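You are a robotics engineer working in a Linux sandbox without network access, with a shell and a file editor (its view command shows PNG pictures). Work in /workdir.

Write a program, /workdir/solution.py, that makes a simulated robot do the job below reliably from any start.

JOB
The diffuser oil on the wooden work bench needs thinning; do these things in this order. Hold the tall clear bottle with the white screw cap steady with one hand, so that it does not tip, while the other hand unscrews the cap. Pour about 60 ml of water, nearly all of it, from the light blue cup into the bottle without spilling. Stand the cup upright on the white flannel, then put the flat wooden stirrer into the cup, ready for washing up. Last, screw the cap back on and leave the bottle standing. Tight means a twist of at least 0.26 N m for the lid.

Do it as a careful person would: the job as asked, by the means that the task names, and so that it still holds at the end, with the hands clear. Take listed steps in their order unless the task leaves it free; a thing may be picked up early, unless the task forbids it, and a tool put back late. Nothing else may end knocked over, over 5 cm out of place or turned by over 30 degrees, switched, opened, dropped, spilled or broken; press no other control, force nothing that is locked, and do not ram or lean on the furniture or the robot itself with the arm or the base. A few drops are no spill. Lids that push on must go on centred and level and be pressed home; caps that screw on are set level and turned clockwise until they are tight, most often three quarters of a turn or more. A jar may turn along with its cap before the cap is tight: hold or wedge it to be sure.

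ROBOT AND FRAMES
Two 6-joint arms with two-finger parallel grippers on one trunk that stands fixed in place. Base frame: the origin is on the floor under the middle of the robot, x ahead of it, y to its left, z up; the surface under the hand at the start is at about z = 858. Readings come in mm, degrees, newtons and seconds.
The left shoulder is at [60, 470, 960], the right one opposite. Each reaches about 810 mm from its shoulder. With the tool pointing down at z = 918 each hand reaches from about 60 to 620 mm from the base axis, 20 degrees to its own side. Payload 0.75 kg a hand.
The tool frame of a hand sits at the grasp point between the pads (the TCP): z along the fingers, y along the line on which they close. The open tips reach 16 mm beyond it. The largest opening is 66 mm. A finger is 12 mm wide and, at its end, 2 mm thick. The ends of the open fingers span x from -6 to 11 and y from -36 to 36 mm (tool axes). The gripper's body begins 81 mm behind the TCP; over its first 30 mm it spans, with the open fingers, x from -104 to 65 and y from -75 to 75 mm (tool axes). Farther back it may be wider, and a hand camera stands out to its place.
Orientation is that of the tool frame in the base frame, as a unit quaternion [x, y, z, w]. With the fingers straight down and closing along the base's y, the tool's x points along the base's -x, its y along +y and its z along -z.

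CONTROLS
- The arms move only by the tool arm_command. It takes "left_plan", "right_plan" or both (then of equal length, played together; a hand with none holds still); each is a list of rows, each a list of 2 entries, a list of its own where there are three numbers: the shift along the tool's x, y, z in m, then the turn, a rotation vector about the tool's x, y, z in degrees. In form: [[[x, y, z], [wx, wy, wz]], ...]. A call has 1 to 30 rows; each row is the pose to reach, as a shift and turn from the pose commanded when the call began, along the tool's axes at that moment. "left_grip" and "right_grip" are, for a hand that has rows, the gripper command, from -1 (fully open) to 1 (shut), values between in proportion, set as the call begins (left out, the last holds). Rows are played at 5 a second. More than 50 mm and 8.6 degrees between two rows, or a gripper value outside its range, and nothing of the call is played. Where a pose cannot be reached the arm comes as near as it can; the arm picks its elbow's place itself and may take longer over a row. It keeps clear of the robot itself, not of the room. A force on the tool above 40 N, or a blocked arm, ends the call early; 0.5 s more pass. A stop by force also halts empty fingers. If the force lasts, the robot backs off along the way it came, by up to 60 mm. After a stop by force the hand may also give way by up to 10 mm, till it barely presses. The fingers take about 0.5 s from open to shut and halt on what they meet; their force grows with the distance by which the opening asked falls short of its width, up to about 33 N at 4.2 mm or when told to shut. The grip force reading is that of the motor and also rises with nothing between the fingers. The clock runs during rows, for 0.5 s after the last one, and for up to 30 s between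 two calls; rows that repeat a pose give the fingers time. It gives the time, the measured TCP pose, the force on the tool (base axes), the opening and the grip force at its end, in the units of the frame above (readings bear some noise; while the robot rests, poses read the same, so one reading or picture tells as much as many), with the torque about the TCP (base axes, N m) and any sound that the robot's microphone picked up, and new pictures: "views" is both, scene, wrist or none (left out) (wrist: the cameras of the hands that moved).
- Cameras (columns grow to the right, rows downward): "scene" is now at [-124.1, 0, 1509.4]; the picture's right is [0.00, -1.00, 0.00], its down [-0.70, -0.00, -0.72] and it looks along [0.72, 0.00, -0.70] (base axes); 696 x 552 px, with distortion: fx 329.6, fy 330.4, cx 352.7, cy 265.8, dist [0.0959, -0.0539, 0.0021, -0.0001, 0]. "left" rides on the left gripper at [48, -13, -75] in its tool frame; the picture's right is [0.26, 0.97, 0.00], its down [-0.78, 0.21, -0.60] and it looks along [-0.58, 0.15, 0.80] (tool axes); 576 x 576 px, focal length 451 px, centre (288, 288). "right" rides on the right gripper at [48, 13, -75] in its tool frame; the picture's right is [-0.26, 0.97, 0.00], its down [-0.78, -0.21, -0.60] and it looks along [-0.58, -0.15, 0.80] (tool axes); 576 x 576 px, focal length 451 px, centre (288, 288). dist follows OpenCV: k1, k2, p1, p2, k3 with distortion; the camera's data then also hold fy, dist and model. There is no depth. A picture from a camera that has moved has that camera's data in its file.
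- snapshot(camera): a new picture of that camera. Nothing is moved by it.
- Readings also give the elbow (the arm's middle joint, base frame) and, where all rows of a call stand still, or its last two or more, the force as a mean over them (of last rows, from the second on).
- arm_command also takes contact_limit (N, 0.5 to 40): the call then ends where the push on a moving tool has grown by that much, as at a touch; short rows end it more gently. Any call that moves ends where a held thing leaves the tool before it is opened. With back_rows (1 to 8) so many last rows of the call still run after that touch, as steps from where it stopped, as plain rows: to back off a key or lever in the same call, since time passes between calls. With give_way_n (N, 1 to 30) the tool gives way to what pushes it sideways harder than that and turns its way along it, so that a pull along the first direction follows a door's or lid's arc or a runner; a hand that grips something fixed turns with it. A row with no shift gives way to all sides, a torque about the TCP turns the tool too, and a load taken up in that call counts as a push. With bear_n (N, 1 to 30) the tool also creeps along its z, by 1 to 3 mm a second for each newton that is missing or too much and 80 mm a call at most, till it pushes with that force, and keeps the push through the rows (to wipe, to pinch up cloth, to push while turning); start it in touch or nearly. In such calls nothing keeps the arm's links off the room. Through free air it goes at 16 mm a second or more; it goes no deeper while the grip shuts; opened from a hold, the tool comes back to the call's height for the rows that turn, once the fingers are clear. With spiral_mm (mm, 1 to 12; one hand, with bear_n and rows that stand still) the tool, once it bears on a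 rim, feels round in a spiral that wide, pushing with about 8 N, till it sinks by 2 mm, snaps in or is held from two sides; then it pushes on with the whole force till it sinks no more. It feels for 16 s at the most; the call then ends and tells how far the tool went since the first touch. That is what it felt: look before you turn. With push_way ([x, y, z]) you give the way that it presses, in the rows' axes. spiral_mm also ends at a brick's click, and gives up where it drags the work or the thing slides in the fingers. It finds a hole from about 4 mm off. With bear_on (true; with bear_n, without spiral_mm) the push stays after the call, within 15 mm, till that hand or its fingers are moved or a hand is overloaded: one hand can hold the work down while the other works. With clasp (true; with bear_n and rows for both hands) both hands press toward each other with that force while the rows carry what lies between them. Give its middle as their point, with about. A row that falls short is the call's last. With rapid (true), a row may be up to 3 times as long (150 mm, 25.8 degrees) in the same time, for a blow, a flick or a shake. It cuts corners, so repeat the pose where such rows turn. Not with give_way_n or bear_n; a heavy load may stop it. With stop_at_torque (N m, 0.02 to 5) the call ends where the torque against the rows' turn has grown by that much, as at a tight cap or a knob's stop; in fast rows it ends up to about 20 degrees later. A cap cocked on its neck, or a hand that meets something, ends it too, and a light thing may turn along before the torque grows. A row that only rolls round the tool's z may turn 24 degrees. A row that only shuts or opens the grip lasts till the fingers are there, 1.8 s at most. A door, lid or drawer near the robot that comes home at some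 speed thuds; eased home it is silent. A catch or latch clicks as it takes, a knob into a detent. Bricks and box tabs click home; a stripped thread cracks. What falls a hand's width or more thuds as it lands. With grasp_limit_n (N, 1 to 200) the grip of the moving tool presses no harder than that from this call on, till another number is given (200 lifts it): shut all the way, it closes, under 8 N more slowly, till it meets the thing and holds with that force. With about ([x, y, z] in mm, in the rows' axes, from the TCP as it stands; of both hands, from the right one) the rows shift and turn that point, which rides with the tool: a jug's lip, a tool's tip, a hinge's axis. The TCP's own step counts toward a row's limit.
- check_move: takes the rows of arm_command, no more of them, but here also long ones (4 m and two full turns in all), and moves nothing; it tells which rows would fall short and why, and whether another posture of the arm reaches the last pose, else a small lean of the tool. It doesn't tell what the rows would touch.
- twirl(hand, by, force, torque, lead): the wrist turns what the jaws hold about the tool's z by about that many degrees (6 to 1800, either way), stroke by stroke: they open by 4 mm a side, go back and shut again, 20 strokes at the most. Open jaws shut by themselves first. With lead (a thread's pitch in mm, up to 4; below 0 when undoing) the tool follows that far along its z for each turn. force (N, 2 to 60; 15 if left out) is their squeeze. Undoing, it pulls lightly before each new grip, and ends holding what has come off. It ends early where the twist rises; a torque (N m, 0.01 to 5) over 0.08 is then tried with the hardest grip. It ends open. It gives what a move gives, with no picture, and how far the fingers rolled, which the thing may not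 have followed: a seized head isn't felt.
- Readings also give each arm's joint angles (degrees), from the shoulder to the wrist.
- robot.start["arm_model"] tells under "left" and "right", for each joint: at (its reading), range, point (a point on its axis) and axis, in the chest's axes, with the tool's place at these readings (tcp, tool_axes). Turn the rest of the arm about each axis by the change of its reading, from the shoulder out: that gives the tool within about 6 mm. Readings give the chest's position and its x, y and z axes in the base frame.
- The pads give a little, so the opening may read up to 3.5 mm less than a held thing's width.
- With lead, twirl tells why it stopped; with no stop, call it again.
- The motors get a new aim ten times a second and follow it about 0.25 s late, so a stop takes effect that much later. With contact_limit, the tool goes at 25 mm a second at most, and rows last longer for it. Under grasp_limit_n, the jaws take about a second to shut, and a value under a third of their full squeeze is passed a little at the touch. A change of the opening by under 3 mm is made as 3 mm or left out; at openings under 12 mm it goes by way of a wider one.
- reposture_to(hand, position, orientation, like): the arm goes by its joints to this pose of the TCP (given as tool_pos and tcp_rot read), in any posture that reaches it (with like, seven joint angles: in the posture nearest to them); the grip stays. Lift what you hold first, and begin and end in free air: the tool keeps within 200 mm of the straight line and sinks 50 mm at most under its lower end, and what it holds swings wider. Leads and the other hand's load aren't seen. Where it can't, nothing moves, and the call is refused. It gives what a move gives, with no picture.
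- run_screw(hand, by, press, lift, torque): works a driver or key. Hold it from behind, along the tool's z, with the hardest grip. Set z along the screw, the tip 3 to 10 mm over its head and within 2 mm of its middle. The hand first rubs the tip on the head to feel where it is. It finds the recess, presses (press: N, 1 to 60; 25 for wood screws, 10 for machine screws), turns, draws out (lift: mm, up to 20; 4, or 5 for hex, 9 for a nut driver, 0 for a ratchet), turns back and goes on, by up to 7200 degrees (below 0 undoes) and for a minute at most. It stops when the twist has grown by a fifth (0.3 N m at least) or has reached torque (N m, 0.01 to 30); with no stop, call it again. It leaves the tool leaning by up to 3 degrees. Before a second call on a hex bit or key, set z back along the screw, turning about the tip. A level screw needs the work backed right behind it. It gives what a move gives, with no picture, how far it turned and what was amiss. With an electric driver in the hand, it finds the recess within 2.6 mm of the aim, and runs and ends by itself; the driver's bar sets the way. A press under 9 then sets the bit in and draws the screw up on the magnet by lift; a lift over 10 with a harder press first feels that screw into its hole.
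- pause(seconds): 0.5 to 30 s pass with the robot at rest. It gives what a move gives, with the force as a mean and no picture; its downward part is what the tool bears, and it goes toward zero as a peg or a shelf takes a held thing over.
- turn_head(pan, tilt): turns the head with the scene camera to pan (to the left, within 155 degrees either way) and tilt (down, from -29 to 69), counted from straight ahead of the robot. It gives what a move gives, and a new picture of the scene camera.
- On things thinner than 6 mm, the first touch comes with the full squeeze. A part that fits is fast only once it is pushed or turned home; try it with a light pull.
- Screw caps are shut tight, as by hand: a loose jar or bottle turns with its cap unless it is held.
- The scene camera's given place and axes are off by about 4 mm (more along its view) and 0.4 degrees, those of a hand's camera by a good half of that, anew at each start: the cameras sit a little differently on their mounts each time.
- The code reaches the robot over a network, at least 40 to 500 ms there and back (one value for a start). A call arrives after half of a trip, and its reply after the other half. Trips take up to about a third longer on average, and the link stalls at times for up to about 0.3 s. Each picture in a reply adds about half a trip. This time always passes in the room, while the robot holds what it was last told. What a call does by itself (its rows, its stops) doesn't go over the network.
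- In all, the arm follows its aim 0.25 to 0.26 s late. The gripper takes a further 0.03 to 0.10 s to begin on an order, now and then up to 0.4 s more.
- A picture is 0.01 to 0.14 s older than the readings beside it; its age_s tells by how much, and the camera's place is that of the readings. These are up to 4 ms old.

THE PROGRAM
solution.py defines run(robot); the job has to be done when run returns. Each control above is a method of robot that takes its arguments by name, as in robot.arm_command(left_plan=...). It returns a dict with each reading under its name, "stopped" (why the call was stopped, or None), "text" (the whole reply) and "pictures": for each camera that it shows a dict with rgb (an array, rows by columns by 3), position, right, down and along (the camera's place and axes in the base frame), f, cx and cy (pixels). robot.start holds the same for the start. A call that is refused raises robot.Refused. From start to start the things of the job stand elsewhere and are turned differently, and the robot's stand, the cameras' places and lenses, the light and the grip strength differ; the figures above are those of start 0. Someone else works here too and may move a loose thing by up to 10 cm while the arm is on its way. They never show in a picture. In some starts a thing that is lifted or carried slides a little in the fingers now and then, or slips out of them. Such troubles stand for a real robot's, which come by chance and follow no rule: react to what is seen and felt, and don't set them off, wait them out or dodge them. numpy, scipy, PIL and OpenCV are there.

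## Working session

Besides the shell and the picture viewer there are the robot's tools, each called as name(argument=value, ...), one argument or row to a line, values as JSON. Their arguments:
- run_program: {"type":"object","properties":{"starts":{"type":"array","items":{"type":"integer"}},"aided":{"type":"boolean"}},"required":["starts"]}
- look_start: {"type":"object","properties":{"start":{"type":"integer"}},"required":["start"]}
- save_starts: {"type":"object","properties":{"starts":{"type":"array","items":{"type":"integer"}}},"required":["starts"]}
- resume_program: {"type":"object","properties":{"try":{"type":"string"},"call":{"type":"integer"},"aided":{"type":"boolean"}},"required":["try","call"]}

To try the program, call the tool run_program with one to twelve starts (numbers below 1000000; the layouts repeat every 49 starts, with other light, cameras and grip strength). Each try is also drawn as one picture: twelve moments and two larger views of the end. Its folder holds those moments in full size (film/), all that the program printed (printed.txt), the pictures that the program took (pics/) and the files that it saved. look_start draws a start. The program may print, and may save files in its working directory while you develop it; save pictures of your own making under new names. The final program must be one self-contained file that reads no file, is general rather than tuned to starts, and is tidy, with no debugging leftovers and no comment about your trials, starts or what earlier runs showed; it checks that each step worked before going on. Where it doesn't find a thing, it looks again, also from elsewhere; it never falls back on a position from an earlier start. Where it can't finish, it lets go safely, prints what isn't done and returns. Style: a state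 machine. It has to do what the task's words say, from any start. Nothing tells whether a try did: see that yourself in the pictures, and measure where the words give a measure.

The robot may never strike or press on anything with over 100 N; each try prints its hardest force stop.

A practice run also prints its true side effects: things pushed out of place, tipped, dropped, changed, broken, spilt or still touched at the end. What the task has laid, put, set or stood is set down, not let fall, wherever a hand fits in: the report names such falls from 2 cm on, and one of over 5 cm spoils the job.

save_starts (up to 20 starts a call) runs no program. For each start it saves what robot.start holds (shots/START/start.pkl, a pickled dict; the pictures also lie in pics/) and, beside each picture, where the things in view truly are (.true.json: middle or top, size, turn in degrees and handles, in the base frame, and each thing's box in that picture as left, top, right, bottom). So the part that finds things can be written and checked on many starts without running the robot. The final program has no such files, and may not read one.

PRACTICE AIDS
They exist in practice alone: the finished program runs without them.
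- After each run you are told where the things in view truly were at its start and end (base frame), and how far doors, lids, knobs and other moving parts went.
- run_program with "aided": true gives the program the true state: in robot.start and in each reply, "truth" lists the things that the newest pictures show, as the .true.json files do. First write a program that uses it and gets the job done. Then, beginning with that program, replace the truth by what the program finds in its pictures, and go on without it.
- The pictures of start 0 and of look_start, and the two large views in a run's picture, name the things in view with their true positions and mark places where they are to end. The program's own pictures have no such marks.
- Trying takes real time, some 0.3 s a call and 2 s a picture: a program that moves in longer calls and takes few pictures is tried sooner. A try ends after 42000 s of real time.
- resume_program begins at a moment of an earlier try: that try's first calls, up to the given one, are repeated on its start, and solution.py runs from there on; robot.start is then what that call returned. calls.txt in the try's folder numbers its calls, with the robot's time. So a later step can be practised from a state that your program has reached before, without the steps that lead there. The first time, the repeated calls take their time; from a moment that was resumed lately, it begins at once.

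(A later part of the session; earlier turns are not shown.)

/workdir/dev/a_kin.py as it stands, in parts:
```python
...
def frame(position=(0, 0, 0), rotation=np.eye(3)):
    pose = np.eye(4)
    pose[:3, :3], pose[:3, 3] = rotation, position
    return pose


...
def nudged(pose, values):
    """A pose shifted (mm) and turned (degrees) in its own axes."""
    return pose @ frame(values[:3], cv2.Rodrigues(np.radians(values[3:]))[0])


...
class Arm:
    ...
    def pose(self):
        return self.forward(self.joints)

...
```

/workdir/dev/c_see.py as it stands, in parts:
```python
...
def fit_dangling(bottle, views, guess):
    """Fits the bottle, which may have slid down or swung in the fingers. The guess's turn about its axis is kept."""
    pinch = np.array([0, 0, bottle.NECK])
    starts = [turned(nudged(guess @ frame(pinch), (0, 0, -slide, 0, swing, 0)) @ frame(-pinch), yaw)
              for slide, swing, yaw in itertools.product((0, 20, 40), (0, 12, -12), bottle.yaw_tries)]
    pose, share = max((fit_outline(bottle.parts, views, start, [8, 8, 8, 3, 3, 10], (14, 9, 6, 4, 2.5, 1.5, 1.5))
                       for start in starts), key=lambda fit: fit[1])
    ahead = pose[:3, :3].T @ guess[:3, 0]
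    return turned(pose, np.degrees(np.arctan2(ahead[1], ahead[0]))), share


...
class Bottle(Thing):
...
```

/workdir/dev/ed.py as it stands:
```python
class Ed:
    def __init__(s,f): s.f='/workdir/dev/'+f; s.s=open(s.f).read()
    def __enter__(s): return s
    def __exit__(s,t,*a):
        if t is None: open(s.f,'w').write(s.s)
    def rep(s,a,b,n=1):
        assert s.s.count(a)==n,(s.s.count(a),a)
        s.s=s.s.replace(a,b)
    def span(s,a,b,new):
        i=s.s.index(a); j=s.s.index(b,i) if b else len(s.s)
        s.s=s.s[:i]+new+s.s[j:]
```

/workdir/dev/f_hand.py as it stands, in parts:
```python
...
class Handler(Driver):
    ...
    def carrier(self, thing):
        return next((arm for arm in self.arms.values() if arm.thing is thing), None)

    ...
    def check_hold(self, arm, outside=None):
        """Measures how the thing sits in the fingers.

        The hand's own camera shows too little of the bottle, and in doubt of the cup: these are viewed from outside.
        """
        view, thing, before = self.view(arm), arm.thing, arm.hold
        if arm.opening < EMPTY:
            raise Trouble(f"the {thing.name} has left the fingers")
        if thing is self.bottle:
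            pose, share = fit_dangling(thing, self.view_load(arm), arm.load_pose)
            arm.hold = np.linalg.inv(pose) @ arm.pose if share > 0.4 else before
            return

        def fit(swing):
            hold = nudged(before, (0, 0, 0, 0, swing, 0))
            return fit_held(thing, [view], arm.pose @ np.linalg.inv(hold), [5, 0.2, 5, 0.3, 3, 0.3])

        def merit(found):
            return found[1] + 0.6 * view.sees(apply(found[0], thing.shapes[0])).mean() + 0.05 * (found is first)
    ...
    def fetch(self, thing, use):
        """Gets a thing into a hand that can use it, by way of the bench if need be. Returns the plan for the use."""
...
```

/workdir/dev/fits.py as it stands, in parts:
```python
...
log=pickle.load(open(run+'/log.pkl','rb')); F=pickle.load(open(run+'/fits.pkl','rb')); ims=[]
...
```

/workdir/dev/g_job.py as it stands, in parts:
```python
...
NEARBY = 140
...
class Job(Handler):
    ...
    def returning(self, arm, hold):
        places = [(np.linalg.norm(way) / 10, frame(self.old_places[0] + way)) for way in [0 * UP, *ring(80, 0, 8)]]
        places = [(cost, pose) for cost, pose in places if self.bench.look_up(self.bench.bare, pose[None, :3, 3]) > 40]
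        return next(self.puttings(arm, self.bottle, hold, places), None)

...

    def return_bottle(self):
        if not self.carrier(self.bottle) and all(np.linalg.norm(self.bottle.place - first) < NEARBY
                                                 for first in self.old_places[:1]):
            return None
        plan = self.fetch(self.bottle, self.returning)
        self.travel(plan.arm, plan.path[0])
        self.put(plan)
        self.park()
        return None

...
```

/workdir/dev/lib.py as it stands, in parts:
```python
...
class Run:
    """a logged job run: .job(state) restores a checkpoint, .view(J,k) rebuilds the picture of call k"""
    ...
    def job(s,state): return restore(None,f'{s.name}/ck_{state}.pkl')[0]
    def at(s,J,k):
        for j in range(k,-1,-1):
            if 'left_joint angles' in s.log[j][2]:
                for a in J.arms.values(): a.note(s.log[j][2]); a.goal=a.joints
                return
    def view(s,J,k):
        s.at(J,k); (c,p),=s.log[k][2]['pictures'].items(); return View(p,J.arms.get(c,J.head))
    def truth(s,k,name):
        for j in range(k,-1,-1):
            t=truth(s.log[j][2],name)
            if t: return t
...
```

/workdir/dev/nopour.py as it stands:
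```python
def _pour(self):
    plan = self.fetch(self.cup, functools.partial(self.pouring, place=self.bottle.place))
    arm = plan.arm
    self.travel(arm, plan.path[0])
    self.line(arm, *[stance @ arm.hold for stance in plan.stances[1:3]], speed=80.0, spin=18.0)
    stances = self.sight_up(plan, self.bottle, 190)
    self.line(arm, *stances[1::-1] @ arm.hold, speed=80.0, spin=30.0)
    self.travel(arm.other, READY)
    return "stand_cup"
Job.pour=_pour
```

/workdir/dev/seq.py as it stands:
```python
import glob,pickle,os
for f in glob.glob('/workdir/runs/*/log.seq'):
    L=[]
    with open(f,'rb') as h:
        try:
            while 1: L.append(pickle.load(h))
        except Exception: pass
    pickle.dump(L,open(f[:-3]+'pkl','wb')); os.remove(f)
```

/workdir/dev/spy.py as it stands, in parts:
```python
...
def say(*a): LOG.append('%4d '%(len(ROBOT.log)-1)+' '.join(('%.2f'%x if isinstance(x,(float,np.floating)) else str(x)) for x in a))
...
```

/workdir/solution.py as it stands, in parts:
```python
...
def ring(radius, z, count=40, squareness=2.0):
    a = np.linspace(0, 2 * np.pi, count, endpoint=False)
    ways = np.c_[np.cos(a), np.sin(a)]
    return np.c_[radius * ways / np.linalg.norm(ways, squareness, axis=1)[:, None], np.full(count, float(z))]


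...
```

run_program(
  starts=[1047,1074,1061,1062,1054,1067],
  aided=true,
)

```text
start 1047: the program ran to its end; ended at 705 s after 345 calls; force stops 0; side effects: none; picture: runs/047_start1047/film.png
truly, at the start (base frame, mm): diffuser oil bottle middle [458.0, 28.0, 972.0], turned -61.0 degrees; soaking beaker middle [579.0, 316.0, 908.0], turned -50.0 degrees; face flannel middle [537.0, -158.0, 868.0], its own corners [[449.0, -84.0, 868.0], [464.0, -241.0, 868.0], [620.0, -229.0, 868.0], [606.0, -73.0, 868.0]], 100% lying open; wooden stirrer middle [436.0, 326.0, 868.0], turned -65.0 degrees; make-up brush middle [646.0, 494.0, 872.0], turned -71.0 degrees
truly, at the end (base frame, mm): diffuser oil bottle middle [407.0, 119.0, 972.0], turned -100.0 degrees; soaking beaker middle [534.0, -159.0, 912.0], turned -123.0 degrees; face flannel middle [537.0, -158.0, 868.0], its own corners [[449.0, -84.0, 868.0], [463.0, -241.0, 868.0], [620.0, -229.0, 868.0], [606.0, -73.0, 868.0]], 100% lying open; wooden stirrer middle [513.0, -145.0, 953.0], turned -32.0 degrees; lid middle [407.0, 119.0, 1067.0], turned -88.0 degrees
truly, parts that move: stud press lever turns from 0 (shut) to 32 (open) degrees: -0 at the start, -0 to -0 on the way, -0 at the end; electric toothbrush power button slides from 0 (shut) to 3 (open) mm: -0 at the start, -0 to -0 on the way, -0 at the end; stud press ram slides from 0 (shut) to 37 (open) mm: 0 at the start, 0 to 0 on the way, 0 at the end; battery charger switch slides from 0 (shut) to 14 (open) mm: 0 at the start, 0 to 0 on the way, 0 at the end; ultraviolet steriliser start button slides from 0 (shut) to 3 (open) mm: -0 at the start, -0 to -0 on the way, -0 at the end; left bench unit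 top drawer slides from 0 (shut) to 504 (open) mm: 0 at the start, 0 to 0 on the way, 0 at the end; battery tester test button slides from 0 (shut) to 3 (open) mm: -0 at the start, -0 to -0 on the way, -0 at the end; hot towel cabinet door turns from 0 (shut) to 88 (open) degrees: 0 at the start, 0 to 0 on the way, 0 at the end
Trouble in putting the stirrer into the cup: there is no place to put the stirrer down
Trouble in putting the stirrer into the cup: there is no place to put the stirrer down

start 1074: the program ran to its end; ended at 712 s after 353 calls; force stops 0; side effects: none; picture: runs/047_start1074/film.png
truly, at the start (base frame, mm): diffuser oil bottle middle [452.0, 44.0, 961.0], turned -38.0 degrees; soaking beaker middle [566.0, 230.0, 897.0], turned 109.0 degrees; face flannel middle [526.0, -148.0, 857.0], its own corners [[443.0, -69.0, 857.0], [448.0, -226.0, 857.0], [605.0, -224.0, 857.0], [600.0, -67.0, 857.0]], 100% lying open; wooden stirrer middle [395.0, 254.0, 857.0], turned -66.0 degrees
truly, at the end (base frame, mm): diffuser oil bottle middle [553.0, 92.0, 961.0], turned -46.0 degrees; soaking beaker middle [524.0, -148.0, 902.0], turned 64.0 degrees; face flannel middle [526.0, -148.0, 857.0], its own corners [[443.0, -69.0, 857.0], [448.0, -226.0, 857.0], [605.0, -224.0, 857.0], [600.0, -67.0, 857.0]], 100% lying open; wooden stirrer middle [502.0, -136.0, 942.0], turned -29.0 degrees
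truly, parts that move: stud press lever turns from 0 (shut) to 32 (open) degrees: -0 at the start, -0 to -0 on the way, -0 at the end; electric toothbrush power button slides from 0 (shut) to 3 (open) mm: -0 at the start, -0 to -0 on the way, -0 at the end; stud press ram slides from 0 (shut) to 37 (open) mm: 0 at the start, 0 to 0 on the way, 0 at the end; battery charger switch slides from 0 (shut) to 14 (open) mm: 0 at the start, 0 to 0 on the way, 0 at the end; left bench unit top drawer slides from 0 (shut) to 504 (open) mm: 0 at the start, 0 to 0 on the way, 0 at the end; battery tester test button slides from 0 (shut) to 3 (open) mm: -0 at the start, -0 to -0 on the way, -0 at the end; label printer print button slides from 0 (shut) to 3 (open) mm: -0 at the start, -0 to -0 on the way, -0 at the end; right bench unit top drawer slides from 0 (shut) to 504 (open) mm: 0 at the start, 0 to 0 on the way, 0 at the end
Trouble in standing the cup on the flannel: there is no place to put the cup down
Trouble in standing the cup on the flannel: there is no place to put the cup down

start 1061: the program ran to its end; ended at 547 s after 260 calls; force stops 0; side effects: none; picture: runs/047_start1061/film.png
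truly, at the start (base frame, mm): diffuser oil bottle middle [514.0, -23.0, 975.0], turned 119.0 degrees; soaking beaker middle [468.0, 312.0, 911.0], turned 155.0 degrees; face flannel middle [430.0, -186.0, 871.0], its own corners [[343.0, -112.0, 871.0], [357.0, -269.0, 871.0], [514.0, -258.0, 871.0], [500.0, -101.0, 871.0]], 100% lying open; wooden stirrer middle [370.0, 146.0, 871.0], turned -69.0 degrees; make-up brush middle [539.0, 466.0, 875.0], turned -71.0 degrees; spare brush head middle [519.0, 590.0, 875.0], turned -93.0 degrees; rechargeable battery middle [573.0, 321.0, 879.0], turned -83.0 degrees; stud press lever middle [680.0, -284.0, 1096.0], turned to -0.0 degrees (shut 0.0, open 32.0); rechargeable battery middle [576.0, 294.0, 879.0], turned -83.0 degrees; wide-tooth comb middle [602.0, 572.0, 871.0], turned -77.0 degrees; battery tray middle [578.0, 278.0, 874.0], turned -83.0 degrees; laundry stamp middle [646.0, 377.0, 907.0], turned -83.0 degrees; rechargeable battery middle [580.0, 262.0, 879.0], turned -83.0 degrees
truly, at the end (base frame, mm): diffuser oil bottle middle [516.0, -30.0, 975.0], turned 117.0 degrees; soaking beaker middle [430.0, -186.0, 915.0], turned 84.0 degrees; face flannel middle [430.0, -186.0, 871.0], its own corners [[343.0, -112.0, 871.0], [357.0, -269.0, 871.0], [514.0, -258.0, 871.0], [500.0, -101.0, 871.0]], 100% lying open; wooden stirrer middle [416.0, -166.0, 956.0], turned -53.0 degrees; make-up brush middle [539.0, 466.0, 875.0], turned -71.0 degrees; spare brush head middle [519.0, 590.0, 875.0], turned -93.0 degrees
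truly, parts that move: stud press lever turns from 0 (shut) to 32 (open) degrees: -0 at the start, -0 to -0 on the way, -0 at the end; stud press ram slides from 0 (shut) to 37 (open) mm: 0 at the start, 0 to 0 on the way, 0 at the end; hot towel cabinet door turns from 0 (shut) to 88 (open) degrees: 0 at the start, 0 to 0 on the way, 0 at the end; electric toothbrush power button slides from 0 (shut) to 3 (open) mm: -0 at the start, -0 to -0 on the way, -0 at the end; battery tester test button slides from 0 (shut) to 3 (open) mm: -0 at the start, -0 to -0 on the way, -0 at the end; label printer print button slides from 0 (shut) to 3 (open) mm: -0 at the start, -0 to -0 on the way, -0 at the end; right bench unit top drawer slides from 0 (shut) to 504 (open) mm: 0 at the start, 0 to 0 on the way, 0 at the end; hot towel cabinet switch slides from 0 (shut) to 14 (open) mm: 0 at the start, 0 to 0 on the way, 0 at the end

start 1062: the program ran to its end; ended at 732 s after 337 calls; force stops 0; side effects: none; picture: runs/047_start1062/film.png
truly, at the start (base frame, mm): diffuser oil bottle middle [592.0, 185.0, 960.0], turned -51.0 degrees; soaking beaker middle [489.0, 280.0, 896.0], turned 97.0 degrees; face flannel middle [530.0, -138.0, 856.0], its own corners [[445.0, -61.0, 856.0], [453.0, -218.0, 856.0], [610.0, -213.0, 856.0], [602.0, -56.0, 856.0]], 100% lying open; wooden stirrer middle [409.0, 311.0, 856.0], turned 102.0 degrees; lid middle [592.0, 185.0, 1055.0], turned -51.0 degrees
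truly, at the end (base frame, mm): diffuser oil bottle middle [593.0, 187.0, 960.0], turned -81.0 degrees; soaking beaker middle [529.0, -139.0, 901.0], turned 65.0 degrees; face flannel middle [530.0, -138.0, 856.0], its own corners [[445.0, -61.0, 856.0], [453.0, -218.0, 856.0], [610.0, -213.0, 856.0], [602.0, -56.0, 856.0]], 100% lying open; wooden stirrer middle [509.0, -125.0, 942.0], turned -34.0 degrees; lid middle [593.0, 187.0, 1055.0], turned -156.0 degrees
truly, parts that move: stud press lever turns from 0 (shut) to 32 (open) degrees: -0 at the start, -0 to -0 on the way, -0 at the end; electric toothbrush power button slides from 0 (shut) to 3 (open) mm: -0 at the start, -0 to -0 on the way, -0 at the end; stud press ram slides from 0 (shut) to 37 (open) mm: 0 at the start, 0 to 0 on the way, 0 at the end; battery tester test button slides from 0 (shut) to 3 (open) mm: -0 at the start, -0 to -0 on the way, -0 at the end; right bench unit top drawer slides from 0 (shut) to 504 (open) mm: 0 at the start, 0 to 0 on the way, 0 at the end; hot towel cabinet door turns from 0 (shut) to 88 (open) degrees: 0 at the start, 0 to 0 on the way, 0 at the end

start 1054: the program ran to its end; ended at 954 s after 422 calls; force stops 0; side effects: none; picture: runs/047_start1054/film.png
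truly, at the start (base frame, mm): diffuser oil bottle middle [547.0, -57.0, 971.0], turned -143.0 degrees; soaking beaker middle [500.0, 128.0, 907.0], turned 52.0 degrees; face flannel middle [417.0, -265.0, 868.0], its own corners [[350.0, -172.0, 868.0], [326.0, -328.0, 868.0], [481.0, -354.0, 868.0], [505.0, -199.0, 868.0]], 100% lying open; wooden stirrer middle [404.0, 301.0, 868.0], turned -67.0 degrees; stud press lever middle [636.0, -420.0, 1092.0], turned to -0.0 degrees (shut 0.0, open 32.0); leather tab middle [568.0, -452.0, 869.0], turned -109.0 degrees; leather tab middle [580.0, -353.0, 869.0], turned -89.0 degrees; stud press ram middle [702.0, -428.0, 982.0], slid to 0.0 (shut 0.0, open 37.0); sponge middle [650.0, -522.0, 881.0]
truly, at the end (base frame, mm): diffuser oil bottle middle [545.0, -60.0, 971.0], turned -113.0 degrees; soaking beaker middle [416.0, -265.0, 912.0], turned 12.0 degrees; face flannel middle [417.0, -265.0, 868.0], its own corners [[350.0, -172.0, 868.0], [326.0, -328.0, 868.0], [481.0, -354.0, 868.0], [505.0, -199.0, 868.0]], 100% lying open; wooden stirrer middle [411.0, -240.0, 953.0], turned -78.0 degrees; stud press lever middle [636.0, -420.0, 1092.0], turned to -0.0 degrees (shut 0.0, open 32.0); leather tab middle [568.0, -452.0, 869.0], turned -109.0 degrees
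truly, parts that move: stud press lever turns from 0 (shut) to 32 (open) degrees: -0 at the start, -0 to -0 on the way, -0 at the end; stud press ram slides from 0 (shut) to 37 (open) mm: 0 at the start, 0 to 0 on the way, 0 at the end; hot towel cabinet door turns from 0 (shut) to 88 (open) degrees: 0 at the start, 0 to 0 on the way, 0 at the end; electric toothbrush power button slides from 0 (shut) to 3 (open) mm: -0 at the start, -0 to -0 on the way, -0 at the end; battery tester test button slides from 0 (shut) to 3 (open) mm: -0 at the start, -0 to -0 on the way, -0 at the end; battery tester bay spring contact slides from 0 (shut) to 4 (open) mm: -0 at the start, -0 to -0 on the way, -0 at the end; right bench unit top drawer slides from 0 (shut) to 504 (open) mm: 0 at the start, 0 to 0 on the way, 0 at the end; left bench unit top drawer slides from 0 (shut) to 504 (open) mm: 0 at the start, 0 to 0 on the way, 0 at the end
Trouble in putting the stirrer into the cup: there is no place to put the stirrer down
Trouble in putting the stirrer into the cup: there is no place to put the stirrer down

start 1067: the program ran to its end; ended at 611 s after 275 calls; force stops 0; side effects: none; picture: runs/047_start1067/film.png
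truly, at the start (base frame, mm): diffuser oil bottle middle [486.0, -26.0, 967.0], turned 21.0 degrees; soaking beaker middle [464.0, 187.0, 903.0], turned -154.0 degrees; face flannel middle [402.0, -349.0, 863.0], its own corners [[331.0, -259.0, 863.0], [313.0, -415.0, 863.0], [469.0, -436.0, 863.0], [486.0, -279.0, 863.0]], 100% lying open; wooden stirrer middle [347.0, -8.0, 863.0], turned 107.0 degrees; stud press lever middle [626.0, -495.0, 1088.0], turned to -0.0 degrees (shut 0.0, open 32.0); leather tab middle [559.0, -530.0, 865.0], turned -107.0 degrees; leather tab middle [568.0, -430.0, 865.0], turned -87.0 degrees; stud press ram middle [692.0, -500.0, 977.0], slid to 0.0 (shut 0.0, open 37.0); label roll middle [606.0, -323.0, 875.0], turned -95.0 degrees
truly, at the end (base frame, mm): diffuser oil bottle middle [480.0, -30.0, 967.0], turned 85.0 degrees; soaking beaker middle [400.0, -349.0, 908.0], turned 123.0 degrees; face flannel middle [402.0, -349.0, 863.0], its own corners [[331.0, -259.0, 863.0], [313.0, -415.0, 863.0], [469.0, -436.0, 863.0], [486.0, -279.0, 863.0]], 100% lying open; wooden stirrer middle [412.0, -371.0, 948.0], turned 119.0 degrees; stud press lever middle [626.0, -495.0, 1088.0], turned to -0.0 degrees (shut 0.0, open 32.0); leather tab middle [559.0, -530.0, 865.0], turned -107.0 degrees; leather tab middle [568.0, -430.0, 865.0], turned -87.0 degrees
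truly, parts that move: stud press lever turns from 0 (shut) to 32 (open) degrees: -0 at the start, -0 to -0 on the way, -0 at the end; stud press ram slides from 0 (shut) to 37 (open) mm: 0 at the start, 0 to 0 on the way, 0 at the end; label printer print button slides from 0 (shut) to 3 (open) mm: -0 at the start, -0 to -0 on the way, -0 at the end; hot towel cabinet door turns from 0 (shut) to 88 (open) degrees: 0 at the start, 0 to 0 on the way, 0 at the end; electric toothbrush power button slides from 0 (shut) to 3 (open) mm: -0 at the start, -0 to -0 on the way, -0 at the end; battery tester test button slides from 0 (shut) to 3 (open) mm: -0 at the start, -0 to -0 on the way, -0 at the end; left bench unit top drawer slides from 0 (shut) to 504 (open) mm: 0 at the start, 0 to 0 on the way, 0 at the end; right bench unit top drawer slides from 0 (shut) to 504 (open) mm: 0 at the start, 0 to 0 on the way, 0 at the end
```

```bash
cd /workdir/dev; cat [a-z]_*.py > ../solution.py; python seq.py; for r in ../runs/047_*; do echo "-- $r"; grep -A1 -E "dangling" $r/say.txt | grep -v '^--' | cut -c1-140 | sed 's/  */ /g'; done; cat fits.py
```

```text
-- ../runs/047_start1047
 212 dangling [ 2.4 -2. -7.5 -0.7 0.1 -0. ] 0.88
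 212 HOLD pick bottle xz [ -6. 176.2] pitch 4 open 32.70 err [ 2.7 0. -105. ] tilt 1 0
 220 dangling [-0.9 -0. -0.8 -0.1 0.3 -0. ] 0.83
 220 HOLD put bottle xz [ -5.9 177. ] pitch 3 open 32.70 err [ 4.7 0.5 -105.4] tilt 1 0
-- ../runs/047_start1054
 41 dangling [ 5.3 -3.4 0.5 -1.4 -0.1 0. ] 0.79
 41 HOLD pick bottle xz [ -8.8 170.8] pitch 4 open 33.00 err [ 5.1 0.6 -102.4] tilt 1 1
 49 dangling [-1. -0.3 0.4 0.4 -0.1 -0. ] 0.81
 49 HOLD put bottle xz [ -7.4 170.4] pitch 4 open 33.00 err [ 1.1 -0.6 -102.1] tilt 0 0
 233 dangling [ 4. 1.1 -2.3 0.1 -0.2 -0. ] 0.74
 233 HOLD pick bottle xz [ -5.8 173.7] pitch 4 open 36.30 err [ 1.7 -1.1 -105.9] tilt 1 1
 241 dangling [ 0.6 -0. 0.7 0.5 0.2 0. ] 0.79
 241 HOLD put bottle xz [ -6.9 173. ] pitch 3 open 36.30 err [ 1.8 -2.5 -106.5] tilt 0 0
 407 dangling [ 6.3 -0.3 -1.5 -1.6 -0.5 0. ] 0.78
 407 HOLD pick bottle xz [ -8.3 171.4] pitch 4 open 33.00 err [ 2.9 0.9 -103.7] tilt 1 1
 415 dangling [-2.5 -0.3 1. -0.5 -0.2 0. ] 0.84
 415 HOLD put bottle xz [ -5.3 170.4] pitch 4 open 33.00 err [ 2.3 2.8 -101.9] tilt 0 1
-- ../runs/047_start1061
-- ../runs/047_start1062
 40 dangling [ 3.2 6.1 -0.2 3.5 -0.8 -0. ] 0.84
 40 HOLD pick bottle xz [ -4.6 169.5] pitch 5 open 36.40 err [ -0.3 2.5 -110.3] tilt 3 3
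 48 dangling [ 1.1 1.5 -1.1 0.2 0.3 0. ] 0.85
 48 HOLD put bottle xz [ -6.6 170.5] pitch 4 open 36.00 err [ 0.1 -2.6 -110. ] tilt 0 0
 320 dangling [ 0.8 0.1 -6.8 -0.2 -0.1 0. ] 0.74
 320 HOLD pick bottle xz [ -4. 175.6] pitch 4 open 32.40 err [ 0.7 -0.8 -112.1] tilt 0 0
 330 dangling [-16.4 -0.5 1. 0.4 5. 0. ] 0.69
 330 HOLD put bottle xz [ -3. 175.] pitch -1 open 31.30 err [ -1.8 7.8 -111. ] tilt 5 5
-- ../runs/047_start1067
-- ../runs/047_start1074
 148 dangling [ 1.7 1.1 -4.7 0.5 -0.7 -0. ] 0.81
 148 HOLD pick bottle xz [ -2.5 174.6] pitch 5 open 31.50 err [ 6.9 -5.2 -106.9] tilt 1 1
 156 dangling [-0.5 -0. -0.4 0.3 -0.1 -0. ] 0.86
 156 HOLD put bottle xz [ -1.7 175. ] pitch 5 open 31.50 err [ 4.9 -3.7 -106.5] tilt 0 1
import sys,pickle,numpy as np,cv2
from PIL import Image
# usage: fits.py run size cols k1 k2 ...   (k = call number of a logged fit, or pK for the raw picture of call K)
run='/workdir/runs/'+sys.argv[1]; size=int(sys.argv[2]); cols=int(sys.argv[3])
log=pickle.load(open(run+'/log.pkl','rb')); F=pickle.load(open(run+'/fits.pkl','rb')); ims=[]
def put(o,t): cv2.putText(o,t,(3,12),0,.45,(255,255,0),1); ims.append(o)
for a in sys.argv[4:]:
    if a[0]=='p':
        for c,p in log[int(a[1:])][2]['pictures'].items(): put(cv2.resize(np.asarray(p['rgb'],np.uint8),(size,size),interpolation=cv2.INTER_AREA),a+c)
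        continue
    by={}
    for k,tag,vs in F:
        if k==int(a):
            for t,px in vs: by.setdefault(t,[]).append((tag,px))
    for (k,c),l in by.items():
        if any(t!='loc' for t,_ in l): l=[x for x in l if x[0]!='loc']
        img=np.asarray(log[k][2]['pictures'][c]['rgb'],np.uint8); px=np.concatenate([p for _,p in l]); q=np.clip(px,0,img.shape[1::-1])
        m=(q.min(0)+q.max(0))/2; r=max(25,np.ptp(q,axis=0).max()*.6)
        if r>288: m=np.array([288,288.]); r=288
        s=size/2/r; M=np.array([[s,0,size/2-s*m[0]],[0,s,size/2-s*m[1]]]); o=cv2.warpAffine(img,M,(size,size),flags=cv2.INTER_CUBIC)
        for p in (px*s+M[:,2])[::1 if s>1 else 2]: cv2.rectangle(o,(int(p[0]),int(p[1])),(int(p[0])+1,int(p[1])+1),(255,0,0),-1)
        put(o,f'{a} {l[0][0]} {c}')
ims+=[np.zeros_like(ims[0])]*(-len(ims)%cols)
Image.fromarray(np.vstack([np.hstack(ims[i:i+cols]) for i in range(0,len(ims),cols)])).save('/workdir/m.png')
```

```bash
cd /workdir/dev; python fits.py 047_start1062 300 3 40 330; cat > t46.py <<'EOF'
from lib import *
import re
for name in sys.argv[1:]:
    R=Run(name); J=R.job('unscrew')
    for line in open(f'../runs/{name}/say.txt'):
        if 'dangling' not in line: continue
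        k=int(line.split()[0]); ks=[j for j in range(k,0,-1) if R.log[j][2]['pictures']][:4]
        views=[R.view(J,j) for j in ks[:3]]; arm=views[0].carrier.other; R.at(J,k)
        lid=R.truth(k,'lid'); bt=R.truth(k,'oil bottle')
        guess=arm.pose@np.linalg.inv(Bottle.grips[0][1])
        res=[]
        for shut in (True,False):
            J.bottle.shut=shut; res.append(fit_dangling(J.bottle,views,guess))
        J.bottle.shut=not(100<k<260); ref,sh=res[not J.bottle.shut]
        out=[]; t0=time.time()
        for sl,sw,dx in ((10,6,0),(30,0,0),(45,0,0),(0,20,5),(0,-20,-5),(25,-15,0),(25,28,0),(-10,0,10)):
            p=np.array([0,0,169.+sl]); g=nudged(ref@frame(p),(dx,0,0,0,sw,0))@frame((0,0,-169))
            f,s=fit_dangling(J.bottle,views,g); out.append('%.1f/%.1f/%.2f'%(np.linalg.norm(f[:3,3]-ref[:3,3]),np.degrees(np.arccos(min(1,f[:3,2]@ref[:3,2]))),s))
        print(name[9:],k,'%.2f'%sh,*out,'%.1fs'%((time.time()-t0)/8),flush=True)
EOF
(timeout 560 python t46.py 047_start1047 047_start1062 047_start1074 > /tmp/a.txt 2>&1 &); timeout 560 python t46.py 047_start1054; sleep 30; cat /tmp/a.txt
```

```text
1054 41 0.79 0.6/0.4/0.79 0.1/0.0/0.79 0.0/0.0/0.79 0.5/0.3/0.79 0.0/0.0/0.78 0.0/0.0/0.78 51.1/14.9/0.27 0.4/0.3/0.79 1.8s
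1054 49 0.80 0.1/0.1/0.81 0.6/0.3/0.81 0.6/0.3/0.81 0.1/0.0/0.80 0.5/0.2/0.79 0.5/0.2/0.79 52.4/15.4/0.26 0.1/0.1/0.80 1.7s
1054 233 0.74 0.3/0.1/0.74 0.5/0.1/0.74 0.7/0.2/0.73 0.5/0.2/0.74 0.8/0.1/0.73 0.8/0.1/0.74 128.4/40.1/0.29 2.9/3.6/0.51 1.7s
1054 241 0.79 0.2/0.1/0.79 0.5/0.1/0.79 0.0/0.0/0.79 0.3/0.1/0.79 0.1/0.0/0.79 0.1/0.0/0.79 59.7/18.8/0.27 0.7/0.4/0.79 1.9s
1054 407 0.78 0.2/0.1/0.78 0.0/0.0/0.78 0.0/0.0/0.78 0.4/0.1/0.78 0.1/0.0/0.78 0.1/0.0/0.78 57.2/16.1/0.25 0.8/0.4/0.74 2.0s
1054 415 0.85 0.4/0.1/0.84 0.1/0.0/0.84 0.3/0.1/0.84 0.4/0.1/0.84 0.2/0.1/0.84 0.3/0.1/0.84 37.3/10.7/0.28 0.4/0.1/0.84 2.2s
1047 212 0.89 0.2/0.1/0.88 0.2/0.0/0.88 0.0/0.0/0.89 0.1/0.1/0.89 0.1/0.0/0.89 0.0/0.0/0.89 41.8/9.6/0.28 0.1/0.0/0.88 1.8s
1047 220 0.84 0.2/0.1/0.83 0.2/0.1/0.84 0.1/0.0/0.83 0.4/0.2/0.83 0.2/0.1/0.83 0.2/0.1/0.83 54.2/17.2/0.27 0.7/0.3/0.83 1.7s
1062 40 0.84 0.1/0.0/0.84 0.1/0.0/0.84 0.1/0.0/0.84 0.1/0.1/0.84 0.1/0.0/0.84 0.1/0.1/0.84 69.5/27.1/0.29 0.1/0.1/0.84 1.8s
1062 48 0.85 0.2/0.1/0.85 0.1/0.1/0.85 0.1/0.0/0.85 0.1/0.1/0.85 0.1/0.0/0.85 0.0/0.0/0.85 55.6/15.8/0.24 0.2/0.1/0.85 2.0s
1062 320 0.74 0.2/0.1/0.74 0.7/0.3/0.76 0.0/0.0/0.74 1.6/1.0/0.66 0.6/0.4/0.73 1.4/0.9/0.74 58.5/17.7/0.35 1.4/1.2/0.65 2.0s
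1062 330 0.67 0.5/0.2/0.69 0.1/0.1/0.68 0.1/0.0/0.67 0.4/0.2/0.68 0.4/0.4/0.69 0.1/0.1/0.67 51.3/15.3/0.27 0.8/0.8/0.62 2.1s
1074 148 0.81 0.4/0.0/0.80 0.4/0.0/0.80 0.0/0.0/0.80 0.1/0.1/0.80 0.2/0.0/0.80 0.2/0.0/0.79 122.2/37.9/0.24 0.5/0.1/0.80 2.0s
```

View /workdir/m.png

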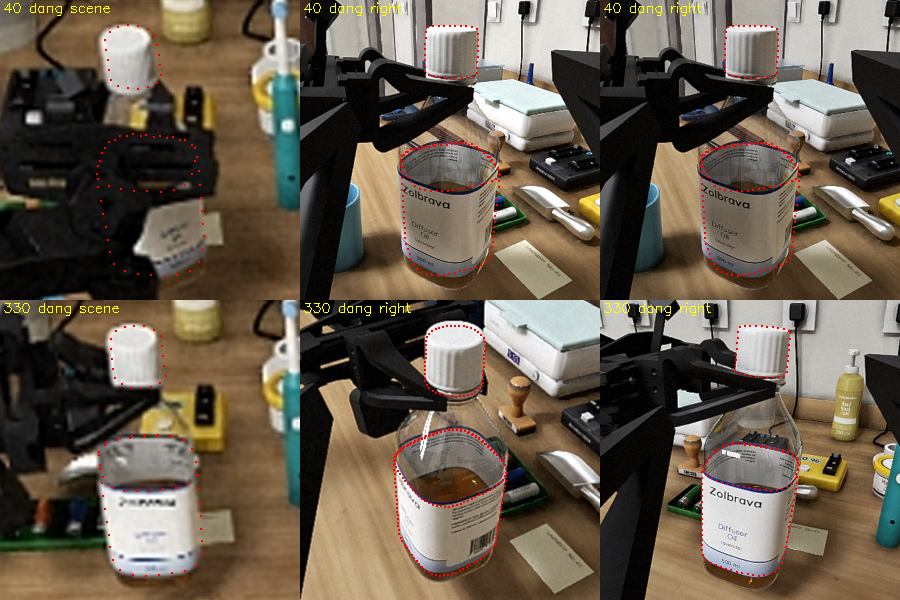

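```bash
cd /workdir/dev; PYTHONPATH=. python - <<'EOF'
from ed import Ed
with Ed('c_see.py') as e: e.rep('(0, 20, 40), (0, 12, -12), bottle.yaw_tries','(0, 20, 40), range(-24, 25, 12), bottle.yaw_tries')
with Ed('f_hand.py') as e: e.rep('if share > 0.4 else before','if share > 0.45 else before')
EOF
cd ../runs; ls -d 0*_start* | wc -l; cat 0*/printed.txt | grep -E "^(Trouble|Not done)" | cut -c1-140 | sed 's/row [0-9]*/row N/; s/left\b/X/g; s/right\b/X/g' | sort | uniq -c | sort -rn | head -40; grep -l "left the tool" 0*/printed.txt
```

```text
152
      8 Trouble in putting the stirrer into the cup: there is no place to put the stirrer down
      7 Trouble in putting the stirrer into the cup: the stirrer is not in front of the fingers
      7 Trouble in putting the stirrer into the cup: the X arm was stopped: stopped in row N (X hand): the force on the tool passed its limit 
      7 Trouble in pouring the water: the cup is not in front of the fingers
      6 Trouble in putting the stirrer into the cup: the stirrer is not where it was expected
      6 Trouble in putting the stirrer into the cup: the X hand does not get down to the bench
      5 Trouble in pouring the water: the cup is not where it was expected
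      4 Trouble in unscrewing the cap: the bottle is not where it was expected
      4 Trouble in standing the cup on the flannel: the X hand does not get down to the bench
      4 Trouble in standing the cup on the flannel: the X arm cannot reach where it has to go
      4 Trouble in putting the stirrer into the cup: the stirrer is not to be seen in the hand
      3 Trouble in unscrewing the cap: the cap does not come off
      3 Trouble in unscrewing the cap: the X arm cannot reach where it has to go
      3 Trouble in standing the cup on the flannel: the cup has slid in the fingers
      3 Trouble in putting the stirrer into the cup: the X arm was stopped: stopped in row N (X hand): the held thing X the tool; the comma
      3 Trouble in pouring the water: setting an array element with a sequence. The requested array has an inhomogeneous shape after 1 dimensions. T
      3 Not done: pouring the water, standing the cup on the flannel, putting the stirrer into the cup, setting the cap on the bottle, screwing the 
      2 Trouble in standing the cup on the flannel: there is no place to put the cup down
      2 Trouble in setting the cap on the bottle: the cap does not go onto the neck
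      2 Trouble in putting the stirrer into the cup: the fingers have missed the stirrer
      2 Trouble in putting the stirrer into the cup: the X arm was stopped: stopped in row N (X hand): the held thing X the tool; the com
      2 Trouble in putting the stirrer into the cup: the X arm cannot reach where it has to go
      2 Trouble in pouring the water: the cup has slid in the fingers
      2 Trouble in pouring the water: the X arm was stopped: stopped in row N (X hand): the held thing X the tool; the commanded pose is no
      2 Not done: putting the stirrer into the cup, setting the cap on the bottle, screwing the cap tight, standing the bottle where it was
      1 Trouble in unscrewing the cap: the fingers have missed the bottle
      1 Trouble in unscrewing the cap: the cap has not run down its thread and has to come off again
      1 Trouble in unscrewing the cap: the cap has X the fingers
      1 Trouble in standing the bottle where it was: the bottle is not where it was expected
      1 Trouble in setting the cap on the bottle: the fingers have missed the bottle
      1 Trouble in setting the cap on the bottle: the cap is out of reach
      1 Trouble in setting the cap on the bottle: the cap has not run down its thread and has to come off again
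      1 Trouble in setting the cap on the bottle: the bottle is not where it was expected
      1 Trouble in screwing the cap tight: the bottle's top is out of reach
      1 Trouble in putting the stirrer into the cup: the X arm was stopped: stopped in row N (X hand): the held thing X the tool; the comm
      1 Trouble in pouring the water: the cup could not be handed over
      1 Trouble in pouring the water: the X hand does not get down to the bench
      1 Not done: unscrewing the cap, pouring the water, standing the cup on the flannel, putting the stirrer into the cup, setting the cap on the b
      1 Not done: standing the cup on the flannel, putting the stirrer into the cup, setting the cap on the bottle, screwing the cap tight, standing
      1 Not done: putting the stirrer into the cup, setting the cap on the bottle, screwing the cap tight
028_start9/printed.txt
031_start37/printed.txt
034_start24/printed.txt
037_start31/printed.txt
037_start38/printed.txt
039_start47/printed.txt
042_start535/printed.txt
044_start1011/printed.txt
046_start1047/printed.txt
```

```bash
cd /workdir/runs; for r in 028_start9 031_start37 034_start24 037_start31 037_start38 039_start47 042_start535 $(grep -l "cap has left" 0*/printed.txt | cut -d/ -f1) $(grep -l "inhomog" 0*/printed.txt | cut -d/ -f1); do echo "-- $r"; cut -c1-150 $r/printed.txt | sed 's/was stopped: stopped in//' | grep -E "^(Trouble|Not)" | head -6; done
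```

```text
-- 028_start9
-- 031_start37
Trouble in putting the stirrer into the cup: the right arm  row 3 (right hand): the held thing left the tool; the commanded pos
Trouble in unscrewing the cap: the cap has not run down its thread and has to come off again
Trouble in unscrewing the cap: the cap does not come off
Trouble in unscrewing the cap: the cap does not come off
Trouble in unscrewing the cap: the cap does not come off
Trouble in unscrewing the cap: the bottle is not where it was expected
-- 034_start24
Trouble in putting the stirrer into the cup: the left arm  row 6 (left hand): the held thing left the tool; the commanded pose 
-- 037_start31
Trouble in pouring the water: the left arm  row 6 (left hand): the held thing left the tool; the commanded pose is now the meas
Trouble in pouring the water: the cup is not where it was expected
Trouble in pouring the water: the cup is not where it was expected
Trouble in pouring the water: the cup is not where it was expected
Trouble in pouring the water: the cup is not where it was expected
Trouble in pouring the water: the cup is not where it was expected
-- 037_start38
Trouble in pouring the water: the cup could not be handed over
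Trouble in pouring the water: the left arm  row 7 (left hand): the held thing left the tool; the commanded pose is now the meas
Trouble in pouring the water: setting an array element with a sequence. The requested array has an inhomogeneous shape after 1 dimensions. The detecte
Trouble in pouring the water: setting an array element with a sequence. The requested array has an inhomogeneous shape after 1 dimensions. The detecte
Trouble in pouring the water: the left hand does not get down to the bench
Trouble in pouring the water: setting an array element with a sequence. The requested array has an inhomogeneous shape after 1 dimensions. The detecte
-- 039_start47
Trouble in putting the stirrer into the cup: the stirrer is not in front of the fingers
Trouble in putting the stirrer into the cup: the left arm  row 5 (left hand): the held thing left the tool; the commanded pose 
-- 042_start535
Trouble in putting the stirrer into the cup: the left arm  row 7 (left hand): the held thing left the tool; the commanded pose 
-- 031_start37
Trouble in putting the stirrer into the cup: the right arm  row 3 (right hand): the held thing left the tool; the commanded pos
Trouble in unscrewing the cap: the cap has not run down its thread and has to come off again
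Trouble in unscrewing the cap: the cap does not come off
Trouble in unscrewing the cap: the cap does not come off
Trouble in unscrewing the cap: the cap does not come off
Trouble in unscrewing the cap: the bottle is not where it was expected
-- 037_start38
Trouble in pouring the water: the cup could not be handed over
Trouble in pouring the water: the left arm  row 7 (left hand): the held thing left the tool; the commanded pose is now the meas
Trouble in pouring the water: setting an array element with a sequence. The requested array has an inhomogeneous shape after 1 dimensions. The detecte
Trouble in pouring the water: setting an array element with a sequence. The requested array has an inhomogeneous shape after 1 dimensions. The detecte
Trouble in pouring the water: the left hand does not get down to the bench
Trouble in pouring the water: setting an array element with a sequence. The requested array has an inhomogeneous shape after 1 dimensions. The detecte
```

```bash
cd /workdir/dev; PYTHONPATH=. python - <<'EOF'
from ed import Ed
with Ed('f_hand.py') as e:
    e.rep('view, thing, before = self.view(arm), arm.thing, arm.hold','thing, before = arm.thing, arm.hold')
    e.rep('''else before
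            return

''','''else before
            return
        view = self.view(arm)

''')
with Ed('g_job.py') as e:
    e.span('    def return_bottle(self):','        plan = self.fetch(self.bottle','''    def return_bottle(self):
        if not self.old_places:
            return None
        if not self.carrier(self.bottle) and np.linalg.norm(self.bottle.place - self.old_places[0]) < NEARBY:
            return None
''')
    e.span('        places = [(np.linalg.norm(way) / 10','        places = [(cost, pose) for',
'''        home = self.old_places[0]
        places = [(np.hypot(x, y) / 10, frame(home + (x, y, 0))) for x, y, _ in [(0, 0, 0), *ring(80, 0, 8)]]
''')
EOF
cat [a-z]_*.py > ../solution.py; cat ../bak10/[a-z]_*.py | diff - ../solution.py; awk 'length>120' ../solution.py; python -m pyflakes ../solution.py 2>&1 | head -3
(timeout 560 python dry.py "[0]" "WORLDS[::2]" > /tmp/a.txt 2>&1 &) ; timeout 560 python dry.py "[0]" "WORLDS[1::2]" > /tmp/b.txt 2>&1; sleep 20; cat /tmp/a.txt /tmp/b.txt | cut -c1-4 | sort | uniq -c; grep -hv ^ok /tmp/a.txt /tmp/b.txt
```

```text
578a579,589
> def fit_dangling(bottle, views, guess):
>     """Fits the bottle, which may have slid down or swung in the fingers. The guess's turn about its axis is kept."""
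>     pinch = np.array([0, 0, bottle.NECK])
>     starts = [turned(nudged(guess @ frame(pinch), (0, 0, -slide, 0, swing, 0)) @ frame(-pinch), yaw)
>               for slide, swing, yaw in itertools.product((0, 20, 40), range(-24, 25, 12), bottle.yaw_tries)]
>     pose, share = max((fit_outline(bottle.parts, views, start, [8, 8, 8, 3, 3, 10], (14, 9, 6, 4, 2.5, 1.5, 1.5))
>                        for start in starts), key=lambda fit: fit[1])
>     ahead = pose[:3, :3].T @ guess[:3, 0]
>     return turned(pose, np.degrees(np.arctan2(ahead[1], ahead[0]))), share
> 
> 
709c720
<     CAP_SEAT, MOUTH, LEAD = 186.5, 213.0, 4.0
---
>     NECK, CAP_SEAT, MOUTH, LEAD = 169.0, 186.5, 213.0, 4.0
714c725
<     grips = [(0, backed(frame(UP * 169, tool_axes(0, 4, 180)), 4))]
---
>     grips = [(0, backed(frame(UP * NECK, tool_axes(0, 4, 180)), 4))]
1149c1160
<         self.whim = np.zeros(3)
---
>         self.whim, self.taken_from = np.zeros(3), {thing: [] for thing in self.things}
1281,1282c1292,1296
<         """Measures how the thing sits in the fingers: by the hand's own camera, the cup in doubt also from outside."""
<         view, thing, before = self.view(arm), arm.thing, arm.hold
---
>         """Measures how the thing sits in the fingers.
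> 
>         The hand's own camera shows too little of the bottle, and in doubt of the cup: these are viewed from outside.
>         """
>         thing, before = arm.thing, arm.hold
1284a1299,1303
>         if thing is self.bottle:
>             pose, share = fit_dangling(thing, self.view_load(arm), arm.load_pose)
>             arm.hold = np.linalg.inv(pose) @ arm.pose if share > 0.45 else before
>             return
>         view = self.view(arm)
1307c1326
<         posture, point = arm.other.goal, arm.pose[:3, 3]
---
>         posture, point = arm.other.goal, apply(arm.load_pose, arm.thing.body[:, :3].mean(0))
1380a1400
>         self.taken_from[thing].append(thing.place)
1467c1487
< NEARBY = 150
---
> NEARBY = 140
1496c1516
<         self.step = self.holder = self.home = self.dipped = None
---
>         self.step = self.holder = self.dipped = None
1498c1518
<         self.bad_places, self.cocked, self.troubles = [], False, collections.Counter()
---
>         self.old_places, self.cocked, self.troubles = self.taken_from[self.bottle], False, collections.Counter()
1533c1553,1554
<         places = [(np.hypot(x, y) / 10, self.home @ frame((x, y, 0))) for x, y, _ in [(0, 0, 0), *ring(80, 0, 8)]]
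---
>         home = self.old_places[0]
>         places = [(np.hypot(x, y) / 10, frame(home + (x, y, 0))) for x, y, _ in [(0, 0, 0), *ring(80, 0, 8)]]
1743c1764
<             if not self.bad_places and (plan is None or plan.cost > 6):
---
>             if not self.old_places and (plan is None or plan.cost > 6):
1838c1859,1861
<         if self.home is None or not self.carrier(self.bottle) and gap_between(self.bottle.pose, self.home)[0] < NEARBY:
---
>         if not self.old_places:
>             return None
>         if not self.carrier(self.bottle) and np.linalg.norm(self.bottle.place - self.old_places[0]) < NEARBY:
1862,1868c1885,1886
<         arm = self.carrier(self.bottle)
<         if not arm:
<             pose = self.bottle.pose
<             arm = self.pick(self.bottle, dict.fromkeys(self.arms.values(), Bottle.grips))
<             self.home = pose if self.home is None else self.home
<             self.bad_places.append(pose[:3, 3])
<         here = arm.load_pose[:2, 3]
---
>         arm = self.carrier(self.bottle) or self.pick(self.bottle, dict.fromkeys(self.arms.values(), Bottle.grips))
>         here = self.old_places[-1][:2]
1870c1888
<         self.put_aside(arm, self.serving, here + way * min(1, 110 / np.linalg.norm(way)), self.bad_places)
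---
>         self.put_aside(arm, self.serving, here + way * min(1, 110 / np.linalg.norm(way)), self.old_places)
python3.13: No module named pyflakes
     47 ok  
      2 trbl
trbl 18/0  21s sim423 r:bot l:cup r:cup l:sti [dip_stirrer: there is no place to put put_aside<fetch] [*] l:bot l:sti l:cap r:bot d106
trbl 45/0  17s sim431 r:bot l:cup [stand_cup: there is no place to put put_aside<fetch] [*] l:bot l:cup r:cup l:sti l:cap r:bot d111
```

```bash
cd /workdir; mkdir -p bak11; cp dev/[a-z]_*.py bak11/; awk 'NR>=272 && NR<=312' runs/046_start1047/calls.txt | cut -c1-110; ls runs/046_start1047/pics | sed -n '75,125p' | tr '\n' ' '; cat dev/t44.py; sed -n 1,75p dev/b_cam.py
```

```text
272 526.9 s arm_command
273 526.9 s snapshot
274 537.5 s arm_command
275 537.5 s snapshot
276 539.6 s arm_command
277 541.2 s arm_command
278 542.3 s arm_command
279 543.7 s arm_command
280 545.4 s arm_command
281 546.6 s arm_command
282 547.4 s reposture_to
283 548.1 s reposture_to
284 551.5 s arm_command
285 554.5 s arm_command
286 554.5 s snapshot
287 557.4 s arm_command
288 557.4 s snapshot
289 559.6 s arm_command
290 559.7 s snapshot
291 563.9 s arm_command
292 565.2 s turn_head
293 566.7 s turn_head
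294 580.6 s arm_command
295 580.6 s snapshot
296 582.6 s arm_command
297 584.2 s arm_command
298 585.3 s arm_command
299 586.7 s arm_command
300 588.6 s arm_command
301 589.8 s arm_command
302 590.6 s reposture_to
303 591.3 s reposture_to
304 594.5 s arm_command
305 597.1 s arm_command
306 597.1 s snapshot
307 600.0 s arm_command
308 600.0 s snapshot
309 602.0 s arm_command
310 602.1 s snapshot
311 605.9 s arm_command
312 607.4 s turn_head
111_right.json 111_right.png 112_scene.json 112_scene.png 113_left.json 113_left.png 115_right.json 115_right.png 117_right.json 117_right.png 122_left.json 122_left.png 134_right.json 134_right.png 135_scene.json 135_scene.png 137_right.json 137_right.png 139_right.json 139_right.png 144_right.json 144_right.png 147_left.json 147_left.png 148_scene.json 148_scene.png 149_right.json 149_right.png 162_right.json 162_right.png 164_scene.json 164_scene.png 166_left.json 166_left.png 167_scene.json 167_scene.png 170_left.json 170_left.png 172_left.json 172_left.png 179_left.json 179_left.png 192_left.json 192_left.png 194_left.json 194_left.png 197_left.json 197_left.png 200_right.json 200_right.png 202_right.json import sys,glob,numpy as np,cv2
from PIL import Image
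size,cols=int(sys.argv[2]),int(sys.argv[3]); ims=[]
for k in sys.argv[4:]:
    f=glob.glob(f'../runs/{sys.argv[1]}/pics/{k}_*.png')[0]
    o=cv2.resize(np.asarray(Image.open(f).convert('RGB')),(size,size),interpolation=cv2.INTER_AREA); cv2.putText(o,f.split('/')[-1],(3,14),0,.5,(255,255,0),1); ims.append(o)
ims+=[0*ims[0]]*(-len(ims)%cols)
Image.fromarray(np.vstack([np.hstack(ims[i:i+cols]) for i in range(0,len(ims),cols)])).save('../m.png')
# ---------------------------------------------------------------- cameras and their calibration

def camera_pose(picture):
    u, _, vt = np.linalg.svd(np.column_stack([picture["right"], picture["down"], picture["along"]]))
    return frame(picture["position"], u @ vt)


FINGER = np.array([[-6.5, 0, 16.5], [6.5, 0, 16.5], [-6.5, 3, 16.5], [6.5, 3, 16.5], [-14, 19, -20], [18, 19, -20],
                   [-24, 0, -50], [26, 0, -48], [-24, 30, -50], [28, 30, -48]])


class Head:
    """The scene camera. `error` holds its shift and turn on the mount."""

    ERROR_SPREAD = np.r_[3.0, 3.0, 5.0, [0.3] * 3]

    def __init__(self):
        self.error = np.zeros(6)


class View:
    """A picture together with the place of its camera."""

    def __init__(self, picture, carrier):
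        self.rgb = np.ascontiguousarray(picture["rgb"], np.uint8)
        self.focal = np.array([picture["f"], picture.get("fy", picture["f"])], float)
        self.centre = np.array([picture["cx"], picture["cy"]], float) - 0.5
        self.dist = np.array(picture.get("dist", np.zeros(5)), float)
        self.carrier = carrier
        self.on_hand = isinstance(carrier, Arm)
        self.read = carrier.read.copy() if self.on_hand else camera_pose(picture)
        self.opening = carrier.opening if self.on_hand else None
        self.place()

    def place(self):
        error = self.carrier.error
        if self.on_hand:
            self.tool = self.carrier.forward(self.read + self.carrier.zero)
            self.pose = self.tool @ self.carrier.eye()
        else:
            self.pose = nudged(self.read, error)
        self.origin = self.pose[:3, 3]

    def project(self, points):
        """Pixels of points; those outside the lens's field land far off the picture."""
        local = (points - self.origin) @ self.pose[:3, :3]
        depth = np.maximum(local[..., 2], 1e-3)
        x, y = np.clip(local[..., 0] / depth, -9, 9), np.clip(local[..., 1] / depth, -9, 9)
        k1, k2, p1, p2, k3 = self.dist
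        r2 = np.minimum(x * x + y * y, 2.0)
        radial = 1 + r2 * (k1 + r2 * (k2 + r2 * k3))
        bent = np.stack([x * radial + 2 * p1 * x * y + p2 * (r2 + 2 * x * x),
                         y * radial + 2 * p2 * x * y + p1 * (r2 + 2 * y * y)], -1)
        return bent * self.focal + self.centre

    def local_rays(self, pixels):
        scaled = ((np.asarray(pixels, float) - self.centre) / self.focal).reshape(-1, 1, 2)
        flat = cv2.undistortPoints(scaled, np.eye(3), self.dist).reshape(-1, 2)
        return unit(np.c_[flat, np.ones(len(flat))])

    def sees(self, points):
        pixels = self.project(points)
        return ((pixels > 0) & (pixels < self.rgb.shape[1::-1])).all(-1)

    def without(self, image, spheres):
        """The image with NaN wherever it shows the spheres."""
        corners = box(*[(-0.85, 0.85)] * 3)
        for pixels in self.project(spheres[:, None, :3] + (spheres[:, None, 3:] + 3) * corners):
            if np.abs(pixels).max() < 2000:
                cv2.fillConvexPoly(image, cv2.convexHull(pixels.astype(np.int32)), np.nan)
        return image

    def black(self):
        """The large black areas, which are the robot."""
```

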